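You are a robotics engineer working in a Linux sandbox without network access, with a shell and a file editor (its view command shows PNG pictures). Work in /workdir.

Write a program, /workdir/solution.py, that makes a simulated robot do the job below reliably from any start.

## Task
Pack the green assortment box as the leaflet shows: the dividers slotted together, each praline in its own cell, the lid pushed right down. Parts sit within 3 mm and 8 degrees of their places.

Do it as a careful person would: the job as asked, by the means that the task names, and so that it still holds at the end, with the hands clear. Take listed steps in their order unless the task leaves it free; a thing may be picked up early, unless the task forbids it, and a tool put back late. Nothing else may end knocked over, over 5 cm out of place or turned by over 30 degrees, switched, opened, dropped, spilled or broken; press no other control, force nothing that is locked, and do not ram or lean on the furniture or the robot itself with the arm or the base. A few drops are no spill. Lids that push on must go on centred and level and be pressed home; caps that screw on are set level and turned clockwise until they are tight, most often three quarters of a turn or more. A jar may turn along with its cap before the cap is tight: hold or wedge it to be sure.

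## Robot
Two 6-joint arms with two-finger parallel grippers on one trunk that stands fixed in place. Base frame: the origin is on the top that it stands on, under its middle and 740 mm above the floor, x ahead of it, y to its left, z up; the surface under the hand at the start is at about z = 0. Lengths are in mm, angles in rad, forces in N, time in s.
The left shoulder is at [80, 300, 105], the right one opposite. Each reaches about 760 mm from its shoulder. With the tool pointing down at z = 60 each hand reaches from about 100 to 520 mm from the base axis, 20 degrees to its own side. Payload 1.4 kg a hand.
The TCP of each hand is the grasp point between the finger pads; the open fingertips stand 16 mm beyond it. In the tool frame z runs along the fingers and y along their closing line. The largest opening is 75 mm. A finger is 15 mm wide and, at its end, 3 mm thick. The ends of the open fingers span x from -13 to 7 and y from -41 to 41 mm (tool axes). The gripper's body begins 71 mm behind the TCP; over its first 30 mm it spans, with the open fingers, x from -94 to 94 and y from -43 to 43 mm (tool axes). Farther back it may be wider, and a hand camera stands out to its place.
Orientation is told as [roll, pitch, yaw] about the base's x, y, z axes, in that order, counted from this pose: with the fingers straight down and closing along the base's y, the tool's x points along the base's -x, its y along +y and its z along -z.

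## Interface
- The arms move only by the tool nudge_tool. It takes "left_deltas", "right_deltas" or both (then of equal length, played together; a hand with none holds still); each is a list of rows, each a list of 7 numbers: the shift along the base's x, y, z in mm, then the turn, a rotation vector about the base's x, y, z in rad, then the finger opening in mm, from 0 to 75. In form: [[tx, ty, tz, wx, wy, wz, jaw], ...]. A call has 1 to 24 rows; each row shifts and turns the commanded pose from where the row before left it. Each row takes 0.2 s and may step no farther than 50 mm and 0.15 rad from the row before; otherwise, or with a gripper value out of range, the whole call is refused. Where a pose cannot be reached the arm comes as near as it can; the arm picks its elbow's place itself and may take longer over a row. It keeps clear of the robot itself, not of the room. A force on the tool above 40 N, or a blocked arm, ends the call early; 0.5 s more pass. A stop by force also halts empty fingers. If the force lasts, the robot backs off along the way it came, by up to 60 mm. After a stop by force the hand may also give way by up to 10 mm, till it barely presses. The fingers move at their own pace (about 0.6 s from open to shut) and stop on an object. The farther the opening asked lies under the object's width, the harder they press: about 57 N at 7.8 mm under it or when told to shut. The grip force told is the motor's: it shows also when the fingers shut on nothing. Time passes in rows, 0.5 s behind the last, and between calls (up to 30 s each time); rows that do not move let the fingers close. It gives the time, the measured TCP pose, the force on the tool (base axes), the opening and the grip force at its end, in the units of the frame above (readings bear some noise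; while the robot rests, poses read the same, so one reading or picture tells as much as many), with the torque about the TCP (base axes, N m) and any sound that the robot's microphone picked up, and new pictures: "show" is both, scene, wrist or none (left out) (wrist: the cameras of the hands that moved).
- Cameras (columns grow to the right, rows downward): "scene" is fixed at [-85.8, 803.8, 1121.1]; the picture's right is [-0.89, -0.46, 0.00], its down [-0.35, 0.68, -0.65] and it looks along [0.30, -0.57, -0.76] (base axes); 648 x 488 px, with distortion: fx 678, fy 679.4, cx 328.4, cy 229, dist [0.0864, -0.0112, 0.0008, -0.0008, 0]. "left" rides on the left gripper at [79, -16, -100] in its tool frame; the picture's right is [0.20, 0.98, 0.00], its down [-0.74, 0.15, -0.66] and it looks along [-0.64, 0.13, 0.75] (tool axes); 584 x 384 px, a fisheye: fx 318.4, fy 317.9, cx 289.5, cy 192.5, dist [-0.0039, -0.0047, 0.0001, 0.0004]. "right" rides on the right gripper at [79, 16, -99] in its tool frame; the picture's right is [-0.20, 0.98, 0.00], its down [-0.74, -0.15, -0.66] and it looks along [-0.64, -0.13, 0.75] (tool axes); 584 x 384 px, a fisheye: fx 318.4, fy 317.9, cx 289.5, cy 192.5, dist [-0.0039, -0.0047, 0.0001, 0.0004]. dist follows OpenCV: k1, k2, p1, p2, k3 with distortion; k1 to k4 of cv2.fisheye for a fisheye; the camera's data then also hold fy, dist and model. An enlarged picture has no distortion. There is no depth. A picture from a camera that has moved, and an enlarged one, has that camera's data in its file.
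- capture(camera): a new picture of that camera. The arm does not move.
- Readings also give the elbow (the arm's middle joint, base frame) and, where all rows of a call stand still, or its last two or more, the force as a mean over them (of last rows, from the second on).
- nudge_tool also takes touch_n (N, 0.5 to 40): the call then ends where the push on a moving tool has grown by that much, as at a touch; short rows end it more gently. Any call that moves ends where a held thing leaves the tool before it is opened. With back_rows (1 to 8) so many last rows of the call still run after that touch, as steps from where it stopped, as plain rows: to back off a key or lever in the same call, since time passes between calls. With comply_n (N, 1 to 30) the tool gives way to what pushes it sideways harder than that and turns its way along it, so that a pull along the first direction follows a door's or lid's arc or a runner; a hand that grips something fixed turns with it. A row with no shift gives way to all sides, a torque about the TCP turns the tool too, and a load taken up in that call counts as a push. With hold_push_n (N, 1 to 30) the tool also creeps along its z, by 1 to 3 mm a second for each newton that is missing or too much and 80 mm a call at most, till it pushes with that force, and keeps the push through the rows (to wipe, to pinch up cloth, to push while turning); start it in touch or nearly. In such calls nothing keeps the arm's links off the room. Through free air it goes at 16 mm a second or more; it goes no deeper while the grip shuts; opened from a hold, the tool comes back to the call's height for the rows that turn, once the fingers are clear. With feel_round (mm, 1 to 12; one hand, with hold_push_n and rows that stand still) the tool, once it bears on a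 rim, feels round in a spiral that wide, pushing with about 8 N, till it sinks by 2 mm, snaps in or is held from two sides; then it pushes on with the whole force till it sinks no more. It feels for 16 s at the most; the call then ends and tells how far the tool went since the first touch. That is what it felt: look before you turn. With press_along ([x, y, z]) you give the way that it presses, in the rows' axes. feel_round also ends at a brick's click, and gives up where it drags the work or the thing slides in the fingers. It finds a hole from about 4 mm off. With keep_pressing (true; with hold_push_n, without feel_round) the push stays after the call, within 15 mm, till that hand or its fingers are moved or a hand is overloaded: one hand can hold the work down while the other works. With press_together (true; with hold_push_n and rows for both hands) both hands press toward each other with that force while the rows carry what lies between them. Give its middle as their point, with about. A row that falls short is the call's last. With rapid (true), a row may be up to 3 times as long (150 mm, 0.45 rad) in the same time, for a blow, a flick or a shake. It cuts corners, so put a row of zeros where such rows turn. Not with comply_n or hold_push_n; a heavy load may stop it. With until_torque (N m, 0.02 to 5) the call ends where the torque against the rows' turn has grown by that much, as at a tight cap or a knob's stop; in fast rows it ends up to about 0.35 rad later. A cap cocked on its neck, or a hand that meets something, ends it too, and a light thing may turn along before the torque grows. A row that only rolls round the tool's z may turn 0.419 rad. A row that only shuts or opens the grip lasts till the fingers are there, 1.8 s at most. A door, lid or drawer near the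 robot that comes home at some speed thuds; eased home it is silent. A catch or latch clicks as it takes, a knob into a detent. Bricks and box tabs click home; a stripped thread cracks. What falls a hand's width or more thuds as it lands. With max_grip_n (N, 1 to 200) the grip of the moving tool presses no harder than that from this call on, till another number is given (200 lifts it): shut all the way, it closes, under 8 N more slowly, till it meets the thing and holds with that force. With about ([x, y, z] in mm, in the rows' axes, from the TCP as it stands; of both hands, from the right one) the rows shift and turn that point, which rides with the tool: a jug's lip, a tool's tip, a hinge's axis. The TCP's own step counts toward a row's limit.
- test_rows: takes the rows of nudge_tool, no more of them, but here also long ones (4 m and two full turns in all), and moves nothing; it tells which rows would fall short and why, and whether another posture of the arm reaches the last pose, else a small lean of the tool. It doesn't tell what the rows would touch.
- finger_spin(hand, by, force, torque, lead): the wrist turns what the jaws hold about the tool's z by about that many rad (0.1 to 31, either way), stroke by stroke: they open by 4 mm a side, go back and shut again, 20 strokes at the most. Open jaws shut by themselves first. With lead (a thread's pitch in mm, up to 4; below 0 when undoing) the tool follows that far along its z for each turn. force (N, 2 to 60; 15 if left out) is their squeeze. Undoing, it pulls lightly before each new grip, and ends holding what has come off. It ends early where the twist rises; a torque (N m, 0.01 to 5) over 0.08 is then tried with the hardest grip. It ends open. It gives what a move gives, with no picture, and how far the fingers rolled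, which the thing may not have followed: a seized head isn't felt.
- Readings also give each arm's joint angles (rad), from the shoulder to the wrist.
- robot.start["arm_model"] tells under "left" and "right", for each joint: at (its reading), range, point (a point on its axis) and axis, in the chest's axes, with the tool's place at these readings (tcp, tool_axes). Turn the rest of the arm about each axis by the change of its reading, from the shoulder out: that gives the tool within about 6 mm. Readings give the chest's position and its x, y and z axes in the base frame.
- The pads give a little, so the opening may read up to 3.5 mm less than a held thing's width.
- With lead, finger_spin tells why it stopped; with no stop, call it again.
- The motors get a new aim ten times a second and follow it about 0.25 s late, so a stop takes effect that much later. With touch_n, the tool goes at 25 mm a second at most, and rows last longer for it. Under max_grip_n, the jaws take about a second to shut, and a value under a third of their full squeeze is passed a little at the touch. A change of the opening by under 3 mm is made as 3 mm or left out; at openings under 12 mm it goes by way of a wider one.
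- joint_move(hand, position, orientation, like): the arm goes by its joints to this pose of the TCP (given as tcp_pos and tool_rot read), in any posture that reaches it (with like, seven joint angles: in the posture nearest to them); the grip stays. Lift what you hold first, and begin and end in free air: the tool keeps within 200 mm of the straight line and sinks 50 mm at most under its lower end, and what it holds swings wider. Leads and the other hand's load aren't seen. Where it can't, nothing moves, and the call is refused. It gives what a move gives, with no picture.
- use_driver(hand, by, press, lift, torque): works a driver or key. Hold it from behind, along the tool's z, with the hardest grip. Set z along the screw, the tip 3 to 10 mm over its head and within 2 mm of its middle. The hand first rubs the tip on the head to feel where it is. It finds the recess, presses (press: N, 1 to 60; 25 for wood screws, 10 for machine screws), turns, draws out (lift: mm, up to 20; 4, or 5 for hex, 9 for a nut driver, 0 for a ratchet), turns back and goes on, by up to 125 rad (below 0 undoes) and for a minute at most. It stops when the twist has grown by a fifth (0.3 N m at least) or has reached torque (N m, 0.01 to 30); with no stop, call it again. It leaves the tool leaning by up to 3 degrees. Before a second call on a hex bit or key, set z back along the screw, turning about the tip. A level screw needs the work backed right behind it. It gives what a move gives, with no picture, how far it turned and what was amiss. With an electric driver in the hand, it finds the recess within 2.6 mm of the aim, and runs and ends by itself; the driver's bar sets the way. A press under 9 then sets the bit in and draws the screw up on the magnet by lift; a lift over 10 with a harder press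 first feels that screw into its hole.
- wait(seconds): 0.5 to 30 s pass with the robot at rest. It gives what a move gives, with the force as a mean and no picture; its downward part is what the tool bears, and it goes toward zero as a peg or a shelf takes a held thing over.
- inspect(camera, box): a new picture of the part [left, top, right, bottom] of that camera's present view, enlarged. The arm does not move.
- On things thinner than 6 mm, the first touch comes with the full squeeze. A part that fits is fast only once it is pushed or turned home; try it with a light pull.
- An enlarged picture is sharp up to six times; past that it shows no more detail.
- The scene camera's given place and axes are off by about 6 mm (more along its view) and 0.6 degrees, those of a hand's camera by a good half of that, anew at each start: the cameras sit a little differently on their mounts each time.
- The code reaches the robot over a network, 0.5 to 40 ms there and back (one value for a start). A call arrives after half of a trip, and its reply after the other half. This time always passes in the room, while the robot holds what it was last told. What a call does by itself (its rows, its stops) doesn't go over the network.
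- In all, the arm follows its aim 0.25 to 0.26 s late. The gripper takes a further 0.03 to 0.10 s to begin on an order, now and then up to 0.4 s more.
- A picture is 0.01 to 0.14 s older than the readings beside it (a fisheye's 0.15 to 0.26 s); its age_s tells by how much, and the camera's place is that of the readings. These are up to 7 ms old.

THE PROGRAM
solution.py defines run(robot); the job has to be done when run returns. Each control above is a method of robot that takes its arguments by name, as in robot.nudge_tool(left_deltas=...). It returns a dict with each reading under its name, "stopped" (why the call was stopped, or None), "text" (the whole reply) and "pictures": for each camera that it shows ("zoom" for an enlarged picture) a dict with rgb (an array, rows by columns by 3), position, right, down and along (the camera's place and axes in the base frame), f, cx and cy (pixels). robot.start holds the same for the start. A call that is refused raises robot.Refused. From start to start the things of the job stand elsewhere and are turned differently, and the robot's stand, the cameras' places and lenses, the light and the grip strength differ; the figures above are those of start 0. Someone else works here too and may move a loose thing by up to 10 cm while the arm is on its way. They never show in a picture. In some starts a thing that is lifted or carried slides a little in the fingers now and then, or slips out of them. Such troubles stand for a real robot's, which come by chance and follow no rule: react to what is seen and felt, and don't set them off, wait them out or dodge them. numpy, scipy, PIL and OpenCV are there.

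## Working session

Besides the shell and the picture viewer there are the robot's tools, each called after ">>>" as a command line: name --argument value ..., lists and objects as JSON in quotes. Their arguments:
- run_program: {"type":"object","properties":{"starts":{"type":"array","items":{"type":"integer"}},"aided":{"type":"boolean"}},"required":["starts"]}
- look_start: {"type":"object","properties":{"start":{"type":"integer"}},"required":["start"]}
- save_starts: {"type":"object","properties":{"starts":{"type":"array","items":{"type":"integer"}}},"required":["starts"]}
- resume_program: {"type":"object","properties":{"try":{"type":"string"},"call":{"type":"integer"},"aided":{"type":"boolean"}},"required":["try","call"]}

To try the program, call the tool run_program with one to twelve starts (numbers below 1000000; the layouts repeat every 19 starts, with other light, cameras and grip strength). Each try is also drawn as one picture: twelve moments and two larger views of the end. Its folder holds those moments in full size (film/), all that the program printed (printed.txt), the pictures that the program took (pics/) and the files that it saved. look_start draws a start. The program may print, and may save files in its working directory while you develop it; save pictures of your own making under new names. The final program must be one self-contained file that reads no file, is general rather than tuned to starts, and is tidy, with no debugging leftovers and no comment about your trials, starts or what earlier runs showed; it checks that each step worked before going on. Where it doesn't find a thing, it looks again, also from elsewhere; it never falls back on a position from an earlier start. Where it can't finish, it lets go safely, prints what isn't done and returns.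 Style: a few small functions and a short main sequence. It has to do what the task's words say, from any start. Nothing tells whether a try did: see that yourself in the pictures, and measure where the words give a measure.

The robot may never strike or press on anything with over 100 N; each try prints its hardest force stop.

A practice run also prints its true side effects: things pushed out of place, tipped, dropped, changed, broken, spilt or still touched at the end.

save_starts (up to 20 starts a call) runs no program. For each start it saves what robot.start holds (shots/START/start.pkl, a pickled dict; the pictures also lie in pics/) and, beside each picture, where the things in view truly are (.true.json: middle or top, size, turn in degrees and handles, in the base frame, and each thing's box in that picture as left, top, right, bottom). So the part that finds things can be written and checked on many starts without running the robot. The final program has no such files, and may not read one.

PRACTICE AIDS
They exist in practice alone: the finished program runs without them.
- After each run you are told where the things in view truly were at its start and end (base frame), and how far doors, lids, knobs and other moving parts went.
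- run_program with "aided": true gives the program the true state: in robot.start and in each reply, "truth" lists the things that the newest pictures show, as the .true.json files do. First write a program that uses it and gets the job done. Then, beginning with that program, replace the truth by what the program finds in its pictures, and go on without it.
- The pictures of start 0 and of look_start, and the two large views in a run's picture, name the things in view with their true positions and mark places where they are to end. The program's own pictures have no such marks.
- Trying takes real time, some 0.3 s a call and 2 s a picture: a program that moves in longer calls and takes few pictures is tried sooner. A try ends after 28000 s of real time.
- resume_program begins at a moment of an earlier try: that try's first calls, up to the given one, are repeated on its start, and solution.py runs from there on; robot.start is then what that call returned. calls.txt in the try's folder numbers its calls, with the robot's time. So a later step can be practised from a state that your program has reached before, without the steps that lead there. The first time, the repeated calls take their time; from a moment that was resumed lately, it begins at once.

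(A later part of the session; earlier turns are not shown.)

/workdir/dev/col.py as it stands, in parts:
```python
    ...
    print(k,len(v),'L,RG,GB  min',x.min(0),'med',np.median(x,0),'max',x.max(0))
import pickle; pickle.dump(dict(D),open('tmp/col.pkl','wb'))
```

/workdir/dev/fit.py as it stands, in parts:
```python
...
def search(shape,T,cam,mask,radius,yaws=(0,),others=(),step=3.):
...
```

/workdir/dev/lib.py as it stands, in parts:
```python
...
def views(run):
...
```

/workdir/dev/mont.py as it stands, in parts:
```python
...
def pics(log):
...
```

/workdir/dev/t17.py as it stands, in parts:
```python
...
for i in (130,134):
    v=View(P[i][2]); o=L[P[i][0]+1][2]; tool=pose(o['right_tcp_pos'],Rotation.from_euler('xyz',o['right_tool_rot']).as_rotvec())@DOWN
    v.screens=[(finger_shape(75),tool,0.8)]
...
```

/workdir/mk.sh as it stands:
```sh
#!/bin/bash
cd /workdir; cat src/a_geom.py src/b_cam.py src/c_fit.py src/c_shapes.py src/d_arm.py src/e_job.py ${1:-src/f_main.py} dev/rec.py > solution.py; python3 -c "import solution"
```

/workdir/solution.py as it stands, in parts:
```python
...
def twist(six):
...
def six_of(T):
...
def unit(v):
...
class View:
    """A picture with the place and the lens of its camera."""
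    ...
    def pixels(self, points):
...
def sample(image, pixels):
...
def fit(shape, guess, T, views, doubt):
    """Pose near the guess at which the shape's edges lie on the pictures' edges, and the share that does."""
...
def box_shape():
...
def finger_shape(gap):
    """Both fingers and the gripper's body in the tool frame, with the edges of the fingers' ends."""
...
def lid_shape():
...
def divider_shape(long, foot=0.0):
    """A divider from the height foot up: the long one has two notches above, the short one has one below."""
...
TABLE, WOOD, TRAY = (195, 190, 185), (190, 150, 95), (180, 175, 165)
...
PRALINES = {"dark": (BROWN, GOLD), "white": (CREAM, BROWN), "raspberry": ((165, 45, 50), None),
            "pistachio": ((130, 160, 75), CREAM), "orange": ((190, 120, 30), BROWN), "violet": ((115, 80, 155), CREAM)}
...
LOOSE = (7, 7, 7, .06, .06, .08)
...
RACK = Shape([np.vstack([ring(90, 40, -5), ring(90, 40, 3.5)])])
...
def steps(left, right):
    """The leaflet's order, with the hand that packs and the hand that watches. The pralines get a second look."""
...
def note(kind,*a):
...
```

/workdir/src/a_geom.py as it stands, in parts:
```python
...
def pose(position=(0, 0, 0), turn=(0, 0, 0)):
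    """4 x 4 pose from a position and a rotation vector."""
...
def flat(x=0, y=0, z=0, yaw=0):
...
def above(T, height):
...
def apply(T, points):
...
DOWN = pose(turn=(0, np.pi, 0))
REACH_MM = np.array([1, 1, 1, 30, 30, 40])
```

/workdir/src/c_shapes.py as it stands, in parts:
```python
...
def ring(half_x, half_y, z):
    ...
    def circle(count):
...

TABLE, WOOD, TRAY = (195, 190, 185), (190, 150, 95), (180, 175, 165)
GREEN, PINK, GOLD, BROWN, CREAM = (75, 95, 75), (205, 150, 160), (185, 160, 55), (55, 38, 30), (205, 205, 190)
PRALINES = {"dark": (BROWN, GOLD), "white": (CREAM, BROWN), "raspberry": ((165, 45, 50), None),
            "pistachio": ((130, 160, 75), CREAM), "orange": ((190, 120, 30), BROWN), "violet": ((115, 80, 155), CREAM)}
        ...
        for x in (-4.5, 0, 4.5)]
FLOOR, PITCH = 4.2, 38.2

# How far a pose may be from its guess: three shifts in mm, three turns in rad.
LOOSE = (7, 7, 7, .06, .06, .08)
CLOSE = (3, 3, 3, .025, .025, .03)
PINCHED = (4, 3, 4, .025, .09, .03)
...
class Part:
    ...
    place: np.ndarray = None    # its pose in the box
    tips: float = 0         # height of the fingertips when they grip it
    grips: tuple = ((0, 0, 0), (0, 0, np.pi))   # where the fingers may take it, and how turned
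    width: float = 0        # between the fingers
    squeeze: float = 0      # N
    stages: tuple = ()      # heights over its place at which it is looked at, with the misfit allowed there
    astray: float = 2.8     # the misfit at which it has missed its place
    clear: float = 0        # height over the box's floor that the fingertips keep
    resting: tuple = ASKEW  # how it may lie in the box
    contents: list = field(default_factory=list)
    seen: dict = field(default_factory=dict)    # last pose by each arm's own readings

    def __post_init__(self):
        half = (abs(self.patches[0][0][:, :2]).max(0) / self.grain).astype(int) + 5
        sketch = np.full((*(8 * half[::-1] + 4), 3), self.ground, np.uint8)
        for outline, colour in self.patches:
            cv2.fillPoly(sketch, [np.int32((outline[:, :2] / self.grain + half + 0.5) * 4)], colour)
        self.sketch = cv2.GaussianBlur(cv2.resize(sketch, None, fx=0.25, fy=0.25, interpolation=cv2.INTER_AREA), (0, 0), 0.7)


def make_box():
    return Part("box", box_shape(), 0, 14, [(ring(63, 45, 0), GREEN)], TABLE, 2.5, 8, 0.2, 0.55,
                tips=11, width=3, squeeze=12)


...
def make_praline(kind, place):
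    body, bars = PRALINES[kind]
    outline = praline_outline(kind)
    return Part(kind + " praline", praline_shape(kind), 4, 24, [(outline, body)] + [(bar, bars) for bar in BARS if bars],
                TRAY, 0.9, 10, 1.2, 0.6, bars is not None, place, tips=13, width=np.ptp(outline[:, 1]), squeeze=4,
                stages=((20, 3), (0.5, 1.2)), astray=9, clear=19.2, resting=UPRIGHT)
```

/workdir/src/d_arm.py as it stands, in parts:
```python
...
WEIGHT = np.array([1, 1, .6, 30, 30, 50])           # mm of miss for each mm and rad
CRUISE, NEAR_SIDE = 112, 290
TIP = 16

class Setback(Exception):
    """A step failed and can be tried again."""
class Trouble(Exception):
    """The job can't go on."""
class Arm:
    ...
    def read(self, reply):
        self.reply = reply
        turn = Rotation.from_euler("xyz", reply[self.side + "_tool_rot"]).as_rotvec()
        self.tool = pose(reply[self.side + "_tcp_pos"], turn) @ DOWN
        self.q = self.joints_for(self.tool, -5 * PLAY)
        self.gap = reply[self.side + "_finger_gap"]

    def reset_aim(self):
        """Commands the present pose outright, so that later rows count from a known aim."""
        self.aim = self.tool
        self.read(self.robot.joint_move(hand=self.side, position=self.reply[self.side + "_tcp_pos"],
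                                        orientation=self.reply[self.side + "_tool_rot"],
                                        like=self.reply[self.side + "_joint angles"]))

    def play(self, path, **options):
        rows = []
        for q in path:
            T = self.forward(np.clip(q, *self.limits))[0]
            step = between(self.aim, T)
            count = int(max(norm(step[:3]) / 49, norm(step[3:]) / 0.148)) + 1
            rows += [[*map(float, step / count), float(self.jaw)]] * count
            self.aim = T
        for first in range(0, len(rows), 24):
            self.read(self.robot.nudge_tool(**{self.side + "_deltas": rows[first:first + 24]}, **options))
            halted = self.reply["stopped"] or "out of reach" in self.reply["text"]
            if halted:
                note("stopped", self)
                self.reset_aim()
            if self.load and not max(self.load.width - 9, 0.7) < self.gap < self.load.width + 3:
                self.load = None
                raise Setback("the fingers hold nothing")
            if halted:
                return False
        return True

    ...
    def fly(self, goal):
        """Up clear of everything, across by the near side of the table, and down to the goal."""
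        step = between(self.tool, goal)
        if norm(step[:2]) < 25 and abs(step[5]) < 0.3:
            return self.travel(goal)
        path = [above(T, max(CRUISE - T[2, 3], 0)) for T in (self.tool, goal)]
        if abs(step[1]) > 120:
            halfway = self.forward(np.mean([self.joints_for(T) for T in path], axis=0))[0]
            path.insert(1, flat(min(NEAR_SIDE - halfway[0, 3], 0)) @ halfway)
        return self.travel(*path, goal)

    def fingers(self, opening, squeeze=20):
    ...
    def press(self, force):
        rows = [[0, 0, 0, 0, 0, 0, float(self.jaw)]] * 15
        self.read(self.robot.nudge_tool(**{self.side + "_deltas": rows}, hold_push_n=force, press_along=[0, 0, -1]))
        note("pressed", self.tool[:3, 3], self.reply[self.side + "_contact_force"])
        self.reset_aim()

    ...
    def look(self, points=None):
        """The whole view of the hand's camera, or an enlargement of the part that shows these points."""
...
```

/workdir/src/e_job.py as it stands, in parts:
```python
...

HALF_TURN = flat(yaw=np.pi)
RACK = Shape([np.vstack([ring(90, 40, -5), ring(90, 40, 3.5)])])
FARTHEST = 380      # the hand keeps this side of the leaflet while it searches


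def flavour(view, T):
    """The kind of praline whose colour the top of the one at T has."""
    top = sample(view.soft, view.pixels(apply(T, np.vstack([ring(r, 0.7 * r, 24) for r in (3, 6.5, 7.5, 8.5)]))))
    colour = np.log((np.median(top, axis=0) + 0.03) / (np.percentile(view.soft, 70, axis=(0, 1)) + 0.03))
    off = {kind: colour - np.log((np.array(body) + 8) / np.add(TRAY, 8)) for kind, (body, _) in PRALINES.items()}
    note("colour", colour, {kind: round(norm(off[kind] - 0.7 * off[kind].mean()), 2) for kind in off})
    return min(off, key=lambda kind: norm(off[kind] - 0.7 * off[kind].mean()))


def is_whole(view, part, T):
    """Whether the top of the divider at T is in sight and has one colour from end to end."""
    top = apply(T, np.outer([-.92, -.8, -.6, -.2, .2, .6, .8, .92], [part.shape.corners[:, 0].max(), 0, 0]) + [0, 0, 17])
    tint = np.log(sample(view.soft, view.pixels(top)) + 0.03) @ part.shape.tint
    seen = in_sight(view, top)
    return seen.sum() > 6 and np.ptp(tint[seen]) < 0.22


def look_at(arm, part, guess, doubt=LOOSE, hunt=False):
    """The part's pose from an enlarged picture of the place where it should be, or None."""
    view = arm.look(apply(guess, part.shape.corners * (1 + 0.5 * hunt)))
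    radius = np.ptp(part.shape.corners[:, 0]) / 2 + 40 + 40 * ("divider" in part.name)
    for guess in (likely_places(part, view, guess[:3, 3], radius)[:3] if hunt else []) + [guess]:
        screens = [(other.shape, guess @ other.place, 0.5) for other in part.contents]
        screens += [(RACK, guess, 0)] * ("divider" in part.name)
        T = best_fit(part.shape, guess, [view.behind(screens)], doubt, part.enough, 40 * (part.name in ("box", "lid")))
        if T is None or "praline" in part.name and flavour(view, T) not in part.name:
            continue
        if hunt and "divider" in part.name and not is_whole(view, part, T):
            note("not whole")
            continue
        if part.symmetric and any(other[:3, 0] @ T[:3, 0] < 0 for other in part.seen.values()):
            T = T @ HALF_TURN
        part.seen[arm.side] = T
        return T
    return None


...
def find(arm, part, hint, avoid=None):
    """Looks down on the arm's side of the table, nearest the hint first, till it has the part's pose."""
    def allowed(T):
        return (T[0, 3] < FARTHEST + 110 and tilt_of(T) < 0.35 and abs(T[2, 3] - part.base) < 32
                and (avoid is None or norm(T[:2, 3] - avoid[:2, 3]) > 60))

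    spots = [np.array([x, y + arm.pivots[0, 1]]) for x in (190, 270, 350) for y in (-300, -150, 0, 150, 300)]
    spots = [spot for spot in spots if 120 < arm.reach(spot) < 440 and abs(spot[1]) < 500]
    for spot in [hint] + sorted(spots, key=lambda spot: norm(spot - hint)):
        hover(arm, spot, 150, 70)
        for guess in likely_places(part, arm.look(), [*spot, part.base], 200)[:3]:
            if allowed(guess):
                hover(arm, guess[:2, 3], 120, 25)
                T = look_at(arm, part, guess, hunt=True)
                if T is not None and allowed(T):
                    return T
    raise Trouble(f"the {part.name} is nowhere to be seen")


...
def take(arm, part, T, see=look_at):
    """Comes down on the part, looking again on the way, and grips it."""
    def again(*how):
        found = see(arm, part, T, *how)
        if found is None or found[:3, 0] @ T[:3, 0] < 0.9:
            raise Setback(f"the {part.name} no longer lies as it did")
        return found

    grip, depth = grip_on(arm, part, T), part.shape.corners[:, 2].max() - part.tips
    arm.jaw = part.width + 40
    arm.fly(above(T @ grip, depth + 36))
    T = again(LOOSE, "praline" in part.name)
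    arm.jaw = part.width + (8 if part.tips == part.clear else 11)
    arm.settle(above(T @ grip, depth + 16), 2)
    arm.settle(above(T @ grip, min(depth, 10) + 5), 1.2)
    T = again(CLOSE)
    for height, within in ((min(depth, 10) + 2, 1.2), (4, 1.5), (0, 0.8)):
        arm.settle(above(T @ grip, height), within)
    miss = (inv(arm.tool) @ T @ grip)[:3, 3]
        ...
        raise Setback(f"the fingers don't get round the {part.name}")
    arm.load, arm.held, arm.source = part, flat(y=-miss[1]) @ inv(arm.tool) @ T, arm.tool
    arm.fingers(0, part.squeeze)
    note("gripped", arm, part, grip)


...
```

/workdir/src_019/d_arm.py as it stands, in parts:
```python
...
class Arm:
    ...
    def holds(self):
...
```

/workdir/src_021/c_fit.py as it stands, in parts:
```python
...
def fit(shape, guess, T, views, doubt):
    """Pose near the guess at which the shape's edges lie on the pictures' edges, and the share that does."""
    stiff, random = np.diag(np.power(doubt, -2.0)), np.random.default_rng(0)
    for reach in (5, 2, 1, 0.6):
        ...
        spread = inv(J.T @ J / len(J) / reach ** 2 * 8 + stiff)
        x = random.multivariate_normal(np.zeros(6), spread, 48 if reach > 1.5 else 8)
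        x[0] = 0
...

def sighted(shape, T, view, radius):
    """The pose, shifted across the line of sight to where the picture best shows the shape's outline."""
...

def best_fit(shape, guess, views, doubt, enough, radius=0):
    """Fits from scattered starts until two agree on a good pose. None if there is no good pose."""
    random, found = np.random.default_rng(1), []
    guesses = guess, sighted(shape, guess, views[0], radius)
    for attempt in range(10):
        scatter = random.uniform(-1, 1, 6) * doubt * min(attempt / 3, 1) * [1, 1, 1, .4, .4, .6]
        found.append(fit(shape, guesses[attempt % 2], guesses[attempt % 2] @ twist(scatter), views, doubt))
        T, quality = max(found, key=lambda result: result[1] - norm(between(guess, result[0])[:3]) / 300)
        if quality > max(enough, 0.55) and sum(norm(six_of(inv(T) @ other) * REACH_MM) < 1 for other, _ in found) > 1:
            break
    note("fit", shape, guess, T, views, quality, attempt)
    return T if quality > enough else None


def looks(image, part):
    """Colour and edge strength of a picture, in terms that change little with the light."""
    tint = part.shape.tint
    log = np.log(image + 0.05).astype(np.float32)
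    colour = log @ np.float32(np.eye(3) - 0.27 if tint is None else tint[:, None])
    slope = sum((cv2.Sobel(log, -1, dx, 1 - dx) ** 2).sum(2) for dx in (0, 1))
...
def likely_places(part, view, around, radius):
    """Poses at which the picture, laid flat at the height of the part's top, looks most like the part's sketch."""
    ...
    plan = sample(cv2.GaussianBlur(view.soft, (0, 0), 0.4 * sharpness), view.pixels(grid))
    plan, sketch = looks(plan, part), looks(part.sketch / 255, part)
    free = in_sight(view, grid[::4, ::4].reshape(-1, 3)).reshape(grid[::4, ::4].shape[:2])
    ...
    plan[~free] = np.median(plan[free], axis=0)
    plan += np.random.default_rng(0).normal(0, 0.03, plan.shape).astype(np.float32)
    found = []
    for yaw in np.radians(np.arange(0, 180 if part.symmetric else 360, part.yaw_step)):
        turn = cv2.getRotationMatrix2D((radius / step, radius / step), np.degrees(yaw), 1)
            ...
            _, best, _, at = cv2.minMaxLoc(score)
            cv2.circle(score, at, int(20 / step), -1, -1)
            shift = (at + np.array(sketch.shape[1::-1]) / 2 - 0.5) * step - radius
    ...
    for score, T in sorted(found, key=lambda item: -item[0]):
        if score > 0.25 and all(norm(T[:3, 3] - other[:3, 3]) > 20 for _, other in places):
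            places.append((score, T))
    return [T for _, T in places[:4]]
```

```bash
cd /workdir; sed -i "s/o=L\[P\[i\]\[0\]+1\]\[2\]/o=L[P[i][0]][2]/" dev/t17.py; python3 dev/t17.py;  python3 - <<'E'
import pickle,numpy as np
from solution import *
D=pickle.load(open('tmp/col.pkl','rb'))
for h in (0.25,0.4):
  def hue(c): return unit(np.r_[c-0.75*c.mean(),h])
  P={k:hue(np.log((np.array(b)+8)/np.add(TRAY,8))) for k,(b,_) in PRALINES.items()}
  for k,v in D.items():
    a=np.array([[np.degrees(np.arccos(hue(c)@P[j])) for j in P] for c in v]); own=a[:,list(P).index(k)]; oth=np.delete(a,list(P).index(k),1).min(1)
    print(h,k,'own',np.sort(own)[[len(own)//2,-3,-2,-1]].round(),'margin',np.sort(oth-own)[:4].round(), v[np.argmin(oth-own)])
E
```

```text
130 0.54 [ 286. -268.] pistachio
130 0.41 [ 191. -415.] white
130 0.39 [ 305. -408.] white
130 0.39 [ 230. -392.] pistachio
130 0.32 [ 177. -338.] white
130 0.27 [ 178. -314.] white
134 0.52 [ 285. -269.] pistachio
134 0.42 [ 229. -393.] pistachio
134 0.41 [ 279. -407.] white
134 0.41 [ 189. -412.] white
134 0.33 [ 175. -297.] white
134 0.31 [ 178. -353.] white
0.25 raspberry own [ 5. 13. 14. 17.] margin [22. 24. 25. 26.] [-0.04 -0.56 -0.63]
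0.25 pistachio own [ 9. 15. 15. 16.] margin [17. 17. 17. 18.] [-0.09 -0.03 -0.44]
0.25 white own [10. 34. 38. 50.] margin [-17.  14.  17.  28.] [-0.27 -0.34 -0.45]
0.25 dark own [ 6. 11. 12. 13.] margin [25. 27. 27. 27.] [-1.11 -1.59 -1.8 ]
0.25 orange own [ 5. 10. 10. 10.] margin [24. 24. 24. 24.] [ 0.01 -0.27 -0.86]
0.25 violet own [ 9. 15. 15. 17.] margin [42. 44. 45. 48.] [-0.25 -0.47 -0.1 ]
0.4 raspberry own [ 5. 14. 15. 19.] margin [15. 20. 21. 23.] [-0.04 -0.56 -0.63]
0.4 pistachio own [ 8. 15. 15. 16.] margin [21. 22. 22. 22.] [-0.23 -0.14 -0.71]
0.4 white own [ 6. 22. 24. 34.] margin [-0. 20. 25. 29.] [-0.27 -0.34 -0.45]
0.4 dark own [ 7. 11. 12. 15.] margin [23. 25. 25. 25.] [-1.11 -1.59 -1.8 ]
0.4 orange own [ 6. 13. 14. 14.] margin [17. 17. 18. 18.] [ 0.01 -0.27 -0.86]
0.4 violet own [ 9. 16. 16. 17.] margin [24. 27. 27. 31.] [-0.25 -0.47 -0.1 ]
```

```bash
cd /workdir; cat > dev/t18.py <<'E'
import pickle,sys,time; sys.path.insert(0,'/workdir'); sys.path.insert(0,'/workdir/dev')
import solution as S
from solution import *
from mont import pics
S.note=lambda *a:None
shapes={len(s.points):s for s in [box_shape(),lid_shape(),divider_shape(True),divider_shape(False),finger_shape(75),RACK]}
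run='runs/022_start7'
L=pickle.load(open(f'{run}/log.pkl','rb')); P=pics(L[1:]); _,F=pickle.load(open(f'{run}/fits.pkl','rb'))
for n,guess,T,q,vs in F:
    if vs[0][0] in (11,15,19,23,27) and n==248:
        i=P[vs[0][0]][0]; prev=[x for x in L[:i+1] if x[0]=='nudge_tool'][-1][2]
        v=View(P[vs[0][0]][2]); v.pose=vs[0][1]; v.screens=[(finger_shape(prev['left_finger_gap']) if k==400 else shapes[k],t,m) for k,t,m in vs[0][2]]
        r=np.random.default_rng(2); out=[]; t=time.time()
        for a in range(12):
            sc=r.uniform(-1,1,6)*LOOSE*min(a/3,1)*[1,1,1,.4,.4,.6]
            T2,q2=fit(shapes[n],guess,guess@twist(sc),[v],LOOSE); d=six_of(inv(guess)@T2)
            out.append('%.2f(%.0f,%.0f)'%(q2,d[0],np.degrees(d[3])))
        print(vs[0][0],' '.join(out),'%.2fs'%((time.time()-t)/12))
E
python3 dev/t18.py
```

```text
11 0.68(4,8) 0.70(1,8) 0.66(3,7) 0.70(1,8) 0.70(-1,8) 0.68(-3,7) 0.67(4,-1) 0.67(4,-1) 0.70(-3,8) 0.70(1,8) 0.69(-5,8) 0.69(-5,8) 0.03s
15 0.66(0,8) 0.67(-1,8) 0.66(0,8) 0.67(-1,8) 0.67(-2,8) 0.66(-3,8) 0.71(4,-2) 0.70(4,-2) 0.67(-3,8) 0.67(-1,8) 0.66(-3,7) 0.66(-3,7) 0.02s
19 0.69(3,7) 0.71(1,7) 0.71(3,7) 0.71(-1,7) 0.71(-2,7) 0.71(-2,7) 0.66(4,-1) 0.67(4,-1) 0.71(-2,7) 0.65(2,7) 0.70(-4,7) 0.70(-4,7) 0.02s
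23 0.62(2,8) 0.69(-1,8) 0.68(3,-1) 0.69(-0,8) 0.69(-2,8) 0.69(-2,8) 0.68(3,-1) 0.68(3,-1) 0.69(-2,8) 0.67(4,6) 0.69(-2,8) 0.69(-5,8) 0.02s
27 0.66(2,7) 0.67(1,7) 0.66(2,7) 0.67(1,7) 0.66(-2,7) 0.66(-3,7) 0.70(4,-2) 0.70(4,-2) 0.67(-2,7) 0.65(1,7) 0.66(-4,7) 0.66(-4,7) 0.02s
```

```bash
cd /workdir; python3 - <<'E'
import glob,re,numpy as np,collections
np.set_printoptions(precision=1,suppress=True,linewidth=170)
D=collections.defaultdict(list)
for f in sorted(glob.glob('runs/02*/full.txt')+glob.glob('runs/019*/full.txt')):
    ls=[l for l in open(f) if 'colour' not in l]
    for i,l in enumerate(ls):
        m=re.search(r'gripped (\w+) (\w+)',l)
        if m and all(' fit ' in x for x in ls[i-3:i]):
            k='praline' if m[2]=='praline' else m[1]
            D[k].append([np.array(re.search(r' d \[(.*?)\]',x)[1].split(),float) for x in ls[i-2:i]])
for k,v in D.items():
    v=np.array(v); print(k,len(v))
    for j in (0,1): print('   look',j+2,'rms',np.sqrt((v[:,j]**2).mean(0)),'max',abs(v[:,j]).max(0))
E
```

```text
box 19
   look 2 rms [12.8 11.5  3.2  2.4  3.5  2.2] max [29.3 19.   7.3  5.2  7.   4.5]
   look 3 rms [1.6 0.8 0.3 0.1 0.2 0.2] max [2.9 1.9 0.9 0.2 0.4 0.3]
long 20
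   look 2 rms [2.5 2.9 2.2 2.9 0.8 0.4] max [4.2 6.2 5.6 6.2 1.6 0.7]
   look 3 rms [1.2 1.3 0.5 1.1 0.4 0.3] max [2.9 2.1 1.3 2.6 0.8 0.6]
short 35
   look 2 rms [2.7 2.5 1.4 1.6 0.8 0.4] max [6.  6.  2.9 7.5 2.  0.9]
   look 3 rms [1.  1.4 0.9 0.2 0.3 0.3] max [2.2 3.2 2.9 0.5 1.  0.6]
praline 90
   look 2 rms [1.3 0.7 1.5 1.6 1.6 3.3] max [2.9 2.  3.8 4.3 4.  7.7]
   look 3 rms [1.1 1.1 0.5 0.3 0.3 0.3] max [4.  2.5 2.  1.3 1.2 1.2]
lid 9
   look 2 rms [2.3 1.7 1.3 0.4 0.4 0.2] max [3.9 4.4 2.3 0.7 0.7 0.4]
   look 3 rms [1.1 1.5 0.3 0.1 0.2 0.2] max [1.7 2.4 0.8 0.2 0.4 0.2]
```

```bash
cd /workdir; sed -i 's/^run=/LOOSE=eval(sys.argv[1]); run=/' dev/t18.py; python3 dev/t18.py "(6,6,6,.025,.03,.03)"; python3 dev/t18.py "(6,6,4,.018,.025,.03)"
```

```text
11 0.49(1,1) 0.50(-2,0) 0.53(-1,1) 0.50(-3,0) 0.54(-5,1) 0.52(-6,1) 0.67(4,-1) 0.67(4,-1) 0.50(-6,1) 0.51(-4,1) 0.51(-6,1) 0.51(-6,1) 0.02s
15 0.55(-0,1) 0.51(-5,1) 0.54(-1,1) 0.52(-5,1) 0.52(-5,1) 0.52(-5,1) 0.72(4,-1) 0.71(4,-1) 0.56(-8,1) 0.52(-3,1) 0.55(-8,1) 0.55(-7,2) 0.02s
19 0.51(1,1) 0.48(-3,1) 0.51(1,1) 0.48(-4,1) 0.53(-6,2) 0.54(-5,2) 0.67(4,-1) 0.67(4,-1) 0.52(-6,1) 0.52(-1,1) 0.53(-6,1) 0.50(-5,1) 0.02s
23 0.68(3,-1) 0.55(-2,1) 0.68(3,-1) 0.52(-3,0) 0.55(-4,1) 0.55(-4,1) 0.68(3,-1) 0.68(3,-1) 0.54(-6,1) 0.60(4,1) 0.54(-6,1) 0.53(-6,1) 0.02s
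27 0.51(0,1) 0.58(-5,2) 0.51(2,1) 0.56(-3,1) 0.52(-4,1) 0.54(-5,1) 0.71(4,-1) 0.70(4,-1) 0.54(-6,1) 0.51(-2,1) 0.55(-6,1) 0.55(-6,1) 0.02s
11 0.48(0,0) 0.47(-5,0) 0.68(4,-1) 0.47(-5,0) 0.46(-7,0) 0.46(-8,0) 0.68(4,-1) 0.68(4,-1) 0.47(-7,-0) 0.47(-5,-0) 0.47(-8,0) 0.47(-7,0) 0.02s
15 0.50(-1,0) 0.49(-5,0) 0.50(-1,0) 0.49(-4,0) 0.50(-6,0) 0.49(-6,0) 0.72(4,-1) 0.72(4,-1) 0.49(-8,0) 0.49(-5,0) 0.49(-8,0) 0.50(-6,0) 0.02s
19 0.47(-1,0) 0.47(-4,0) 0.47(0,0) 0.48(-5,0) 0.47(-5,0) 0.47(-5,0) 0.68(4,-1) 0.68(4,-1) 0.47(-8,0) 0.47(-2,0) 0.46(-7,0) 0.47(-7,0) 0.02s
23 0.69(3,-0) 0.50(-3,0) 0.69(3,-0) 0.49(-3,0) 0.48(-4,0) 0.50(-5,0) 0.69(3,-0) 0.69(3,-0) 0.49(-7,0) 0.50(-2,0) 0.50(-7,0) 0.49(-7,0) 0.02s
27 0.50(-1,0) 0.51(-4,0) 0.51(-0,0) 0.50(-5,0) 0.49(-7,0) 0.49(-7,0) 0.71(4,-1) 0.71(4,-1) 0.48(-7,0) 0.50(-5,0) 0.49(-7,0) 0.49(-6,0) 0.02s
```

```bash
cd /workdir; cat > dev/ed.py <<'E'
def sub(f,a,b):
    f='/workdir/src/'+f; s=open(f).read(); assert s.count(a)==1,(f,a,s.count(a)); open(f,'w').write(s.replace(a,b))
def cut(f,a,b,new):
    f='/workdir/src/'+f; s=open(f).read(); i=s.index(a); j=s.index(b,i) if b else len(s); open(f,'w').write(s[:i]+new+s[j:])
E
python3 - <<'E'
import sys; sys.path.insert(0,'dev')
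from ed import *
sub('a_geom.py','REACH_MM = np.array([1, 1, 1, 30, 30, 40])\n','HALF_TURN = flat(yaw=np.pi)\nREACH_MM = np.array([1, 1, 1, 30, 30, 40])\nRANDOM = np.random.default_rng(0)\n')
sub('e_job.py','HALF_TURN = flat(yaw=np.pi)\n','')
sub('c_fit.py','stiff, random = np.diag(np.power(doubt, -2.0)), np.random.default_rng(0)','stiff = np.diag(np.power(doubt, -2.0))')
sub('c_fit.py','x = random.multivariate_normal','x = RANDOM.multivariate_normal')
cut('c_fit.py','def best_fit(','def looks(','''def best_fit(shape, guess, views, doubt, enough, radius=0):
    """Fits from scattered starts till two agree, the longer the poorer they are. None if there is no good pose."""
    def merit(result):
        off = six_of(inv(guess) @ result[0])
        return result[1] - norm(off[:3]) / 300 - 0.008 * norm(off[3:] / doubt[3:]) ** 2

    guesses, found = (guess, sighted(shape, guess, views[0], radius)), []
    for attempt in range(18):
        scatter = RANDOM.uniform(-1, 1, 6) * doubt * min(attempt / 3, 1) * [1, 1, 1, .4, .4, .6]
        found.append(fit(shape, guesses[attempt % 2], guesses[attempt % 2] @ twist(scatter), views, doubt))
        T, quality = max(found, key=merit)
        agreeing = sum(norm(six_of(inv(T) @ other) * REACH_MM) < 1 for other, _ in found)
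        if quality > 0.74 - 0.012 * attempt and agreeing > 1:
            break
    note("fit", shape, guess, T, views, quality, attempt)
    return T if quality > enough else None


''')
sub('c_fit.py','looks(part.sketch / 255, part)','looks(part.sketch() / 255, part)')
sub('c_fit.py','np.random.default_rng(0).normal(0, 0.03, plan.shape)','RANDOM.normal(0, 0.03, plan.shape)')
sub('c_fit.py','180 if part.symmetric else 360','180 if part.symmetric and not part.contents else 360')
sub('c_fit.py','''    return [T for _, T in places[:4]]''','''    return [T for _, T in places if part.has_colour(view, T)][:3]''')
cut('c_shapes.py','    def __post_init__','def make_box','''    def sketch(self):
        """A picture of it from above, with what it holds."""
        half = (abs(self.patches[0][0][:, :2]).max(0) / self.grain).astype(int) + 5
        image = np.full((*(8 * half[::-1] + 4), 3), self.ground, np.uint8)
        patches = self.patches + [(ring(56, 37, 0), SHADE)] * bool(self.contents)
        for part in self.contents:
            outline, colour = part.patches[0]
            patches.append((outline[:, :2] @ part.place[:2, :2].T + part.place[:2, 3], colour))
        for outline, colour in patches:
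            cv2.fillPoly(image, [np.int32((outline[:, :2] / self.grain + half + 0.5) * 4)], colour)
        return cv2.GaussianBlur(cv2.resize(image, None, fx=0.25, fy=0.25, interpolation=cv2.INTER_AREA), (0, 0), 0.7)

    def has_colour(self, view, T):
        """For a praline: whether the top of the one at T is nearer to its colour than to any other kind's."""
        def hue(colour, light):
            log = np.log((colour + 0.03) / (light + 0.03))
            return unit(np.r_[log - 0.75 * log.mean(), 0.33])

        if "praline" not in self.name:
            return True
        top = sample(view.soft, view.pixels(apply(T, np.vstack([ring(r, 0.7 * r, 24) for r in (3, 6.5, 7.5, 8.5)]))))
        seen = hue(np.median(top, axis=0), np.percentile(view.soft, 70, axis=(0, 1)))
        return max(PRALINES, key=lambda kind: seen @ hue(*np.divide([PRALINES[kind][0], TRAY], 255))) in self.name


''')
sub('c_shapes.py','TABLE, WOOD, TRAY = (195, 190, 185), (190, 150, 95), (180, 175, 165)','TABLE, WOOD, TRAY, SHADE = (195, 190, 185), (190, 150, 95), (180, 175, 165), (40, 48, 38)')
sub('c_shapes.py','TABLE, 2.5, 8, 0.2, 0.55,','TABLE, 2.5, 8, 0.2, 0.49,')
sub('c_shapes.py','CLOSE = (3,','LEVEL = (6, 6, 5, .022, .028, .03)\nCLOSE = (3,')
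sub('c_shapes.py','width=np.ptp(outline[:, 1]), squeeze=4,','width=width, squeeze=4,')
sub('c_shapes.py','body, bars = PRALINES[kind]','body, bars, width = PRALINES[kind]')
cut('c_shapes.py','PRALINES = {','BARS = ','''PRALINES = {    # colours of the body and of the bars on it, and the width between the fingers
    "dark": (BROWN, GOLD, 24), "white": (CREAM, BROWN, 26.9), "raspberry": ((165, 45, 50), None, 23.8),
    "pistachio": ((130, 160, 75), CREAM, 25.7), "orange": ((190, 120, 30), BROWN, 26), "violet": ((115, 80, 155), CREAM, 23)}
''')
cut('e_job.py','def flavour(','def is_whole','')
sub('e_job.py','''view, guess[:3, 3], radius)[:3] if hunt''','''view, guess[:3, 3], radius) if hunt''')
sub('e_job.py','''if T is None or "praline" in part.name and flavour(view, T) not in part.name:''','''if T is None or not part.has_colour(view, T):''')
sub('e_job.py','''return (T[0, 3] < FARTHEST + 110 and''','''return (100 < T[0, 3] < FARTHEST + 110 and''')
sub('e_job.py','''        for guess in likely_places(part, arm.look(), [*spot, part.base], 200)[:3]:
''','''        for guess in likely_places(part, arm.look(), [*spot, part.base], 200):
''')
sub('e_job.py','''T = again(LOOSE, "praline" in part.name)''','''T = again(LEVEL if "divider" in part.name else LOOSE, "praline" in part.name)''')
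sub('e_job.py','''    arm.load, arm.held, arm.source = part, flat(y=-miss[1]) @ inv(arm.tool) @ T, arm.tool
    arm.fingers(0, part.squeeze)
''','''    arm.held, arm.source = flat(y=-miss[1]) @ inv(arm.tool) @ T, arm.tool
    for opening in part.width - np.array([2.4, 5.5, 8.6]) if "praline" in part.name else [0]:
        arm.fingers(opening, part.squeeze)
        if arm.holds(part, 2.2):
            break
    else:
        raise Setback(f"the fingers shut beside the {part.name}")
    arm.load = part
''')
sub('d_arm.py','''            if self.load and not max(self.load.width - 9, 0.7) < self.gap < self.load.width + 3:
''','''            if self.load and not self.holds(self.load, 1):
''')
sub('d_arm.py','''    def reset_aim(self):
        """Commands the present pose outright, so that later rows count from a known aim."""
        self.aim = self.tool
        self.read(self.robot.joint_move(hand=self.side, position=self.reply[self.side + "_tcp_pos"],
                                        orientation=self.reply[self.side + "_tool_rot"],
                                        like=self.reply[self.side + "_joint angles"]))
''','''    def holds(self, part, force):
        return self.reply[self.side + "_grasp_force"] > force and max(part.width - 9, 0.35) < self.gap < part.width + 3

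    def nudge(self, rows, **options):
        rows = [[*map(float, row), float(self.jaw)] for row in rows]
        self.read(self.robot.nudge_tool(**{self.side + "_deltas": rows}, **options))

    def reset_aim(self):
        """Commands the present pose outright, so that later rows count from a known aim."""
        for _ in range(4):
            self.aim = self.tool
            with suppress(self.robot.Refused):
                return self.read(self.robot.joint_move(
                    hand=self.side, position=self.reply[self.side + "_tcp_pos"],
                    orientation=self.reply[self.side + "_tool_rot"], like=self.reply[self.side + "_joint angles"]))
            self.nudge([(15, 0, 15, 0, 0, 0)])
        raise Trouble(f"the {self.side} arm is stuck")
''')
sub('d_arm.py','''rows += [[*map(float, step / count), float(self.jaw)]] * count''','''rows += [step / count] * count''')
sub('d_arm.py','''            self.read(self.robot.nudge_tool(**{self.side + "_deltas": rows[first:first + 24]}, **options))
''','''            self.nudge(rows[first:first + 24], **options)
''')
sub('d_arm.py','''        rows = [[0, 0, 0, 0, 0, 0, float(self.jaw)]] * 15
        self.read(self.robot.nudge_tool(**{self.side + "_deltas": rows}, hold_push_n=force, press_along=[0, 0, -1]))
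''','''        self.nudge(np.zeros((15, 6)), hold_push_n=force, press_along=[0, 0, -1])
''')
sub('d_arm.py','''        path = [above(T, max(CRUISE - T[2, 3], 0)) for T in (self.tool, goal)]
''','''        cruise = self.load.cruise if self.load else CRUISE
        path = [above(T, max(cruise - T[2, 3], 0)) for T in (self.tool, goal)]
''')
sub('d_arm.py','CRUISE, NEAR_SIDE = 112, 290\n','NEAR_SIDE = 290\n')
sub('c_shapes.py','FLOOR, PITCH = 4.2, 38.2\n','FLOOR, PITCH, CRUISE = 4.2, 38.2, 112\n')
sub('c_shapes.py','''    resting: tuple =''','''    cruise: float = CRUISE  # height at which the hand carries it
    resting: tuple =''')
sub('c_shapes.py','clear=19.2, resting','clear=19.2, cruise=80, resting')
E
./mk.sh
cat > dev/t17.py <<'E'
import pickle,sys,glob,re; sys.path.insert(0,'/workdir'); sys.path.insert(0,'/workdir/dev')
import solution as S
from solution import *
from mont import pics
S.note=lambda *a:None
import inspect
src=inspect.getsource(S.likely_places).replace('return [T for _, T in places if','return [(_,T) for _, T in places if'); exec(src,S.__dict__)
class A: pass
for run in sorted(glob.glob('runs/022*')):
  L=pickle.load(open(run+'/log.pkl','rb')); P=pics(L[1:]); txt=open(run+'/full.txt').read()
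  parts=[p for _,p in steps(0,1)]
  for name,n in (('raspberry praline',3),('lid',9)):
    j0=int(re.search(r'\[(\d+)\] STEP '+name,txt)[1])
    i=[k for k,(j,c,p) in enumerate(P) if j>=j0 and c!='zoom'][0]; side=P[i][1]
    box=make_box(); box.contents=parts[:n]
    v=View(P[i][2]); o=L[P[i][0]][2]; tool=pose(o[side+'_tcp_pos'],Rotation.from_euler('xyz',o[side+'_tool_rot']).as_rotvec())@DOWN
    v.screens=[(finger_shape(75),tool,0.8)]
    print(run[5:],n,[(round(s,2),*map(int,T[:2,3].round())) for s,T in S.likely_places(box,v,[230,0,0],200)])
E
python3 dev/t17.py
```

```text
022_start0 3 [(0.82, 209, -29), (0.46, 186, -36), (0.45, 219, -50)]
022_start0 9 [(0.71, 195, -38), (0.49, 218, -36), (0.44, 187, -19)]
022_start2 3 [(0.84, 195, -41), (0.48, 175, -30), (0.46, 188, -65)]
022_start2 9 [(0.77, 197, -38), (0.45, 218, -52), (0.42, 204, -18)]
022_start3 3 [(0.83, 270, 0), (0.46, 247, 12), (0.46, 256, 35)]
022_start3 9 [(0.78, 275, 2), (0.46, 294, -8), (0.45, 265, 30)]
022_start4 3 [(0.84, 200, -54), (0.47, 165, -49), (0.45, 221, -37)]
022_start4 9 [(0.74, 214, -23), (0.45, 228, -41), (0.4, 191, -22)]
022_start5 3 [(0.82, 212, 68), (0.52, 189, 71), (0.49, 213, 44)]
022_start5 9 [(0.68, 204, 33), (0.42, 193, 51), (0.39, 225, 30)]
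022_start7 3 [(0.81, 209, 72), (0.45, 204, 96), (0.44, 182, 66)]
022_start7 9 [(0.65, 219, 38), (0.38, 242, 43), (0.37, 234, 61)]
022_start8 3 [(0.83, 198, -52), (0.48, 203, -27), (0.47, 168, -71)]
022_start8 9 [(0.7, 210, -24), (0.43, 190, -32), (0.4, 204, -49)]
022_start9 3 [(0.82, 205, -37), (0.49, 213, -56), (0.45, 181, -30)]
022_start9 9 [(0.77, 214, -73), (0.46, 236, -85), (0.42, 220, -51)]
```

```bash
cd /workdir; python3 - <<'E'
import sys; sys.path.insert(0,'dev')
from ed import *
sub('c_fit.py','''            cv2.circle(score, at, int(20 / step), -1, -1)''','''            cv2.circle(score, at, int(apart / step), -1, -1)''')
sub('c_fit.py','''    found = []
    for yaw in''','''    found, apart = [], max(20, 0.4 * step * len(sketch))
    for yaw in''')
sub('c_fit.py','''other[:3, 3]) > 20 for _, other in places)''','''other[:3, 3]) > apart for _, other in places)''')
E
./mk.sh; python3 dev/t17.py | head -4
```

```text
022_start0 3 [(0.82, 209, -29), (0.29, 167, -6), (0.25, 255, -40)]
022_start0 9 [(0.71, 195, -38)]
022_start2 3 [(0.84, 195, -41), (0.29, 251, 113)]
022_start2 9 [(0.77, 197, -38), (0.36, 276, 127)]
```

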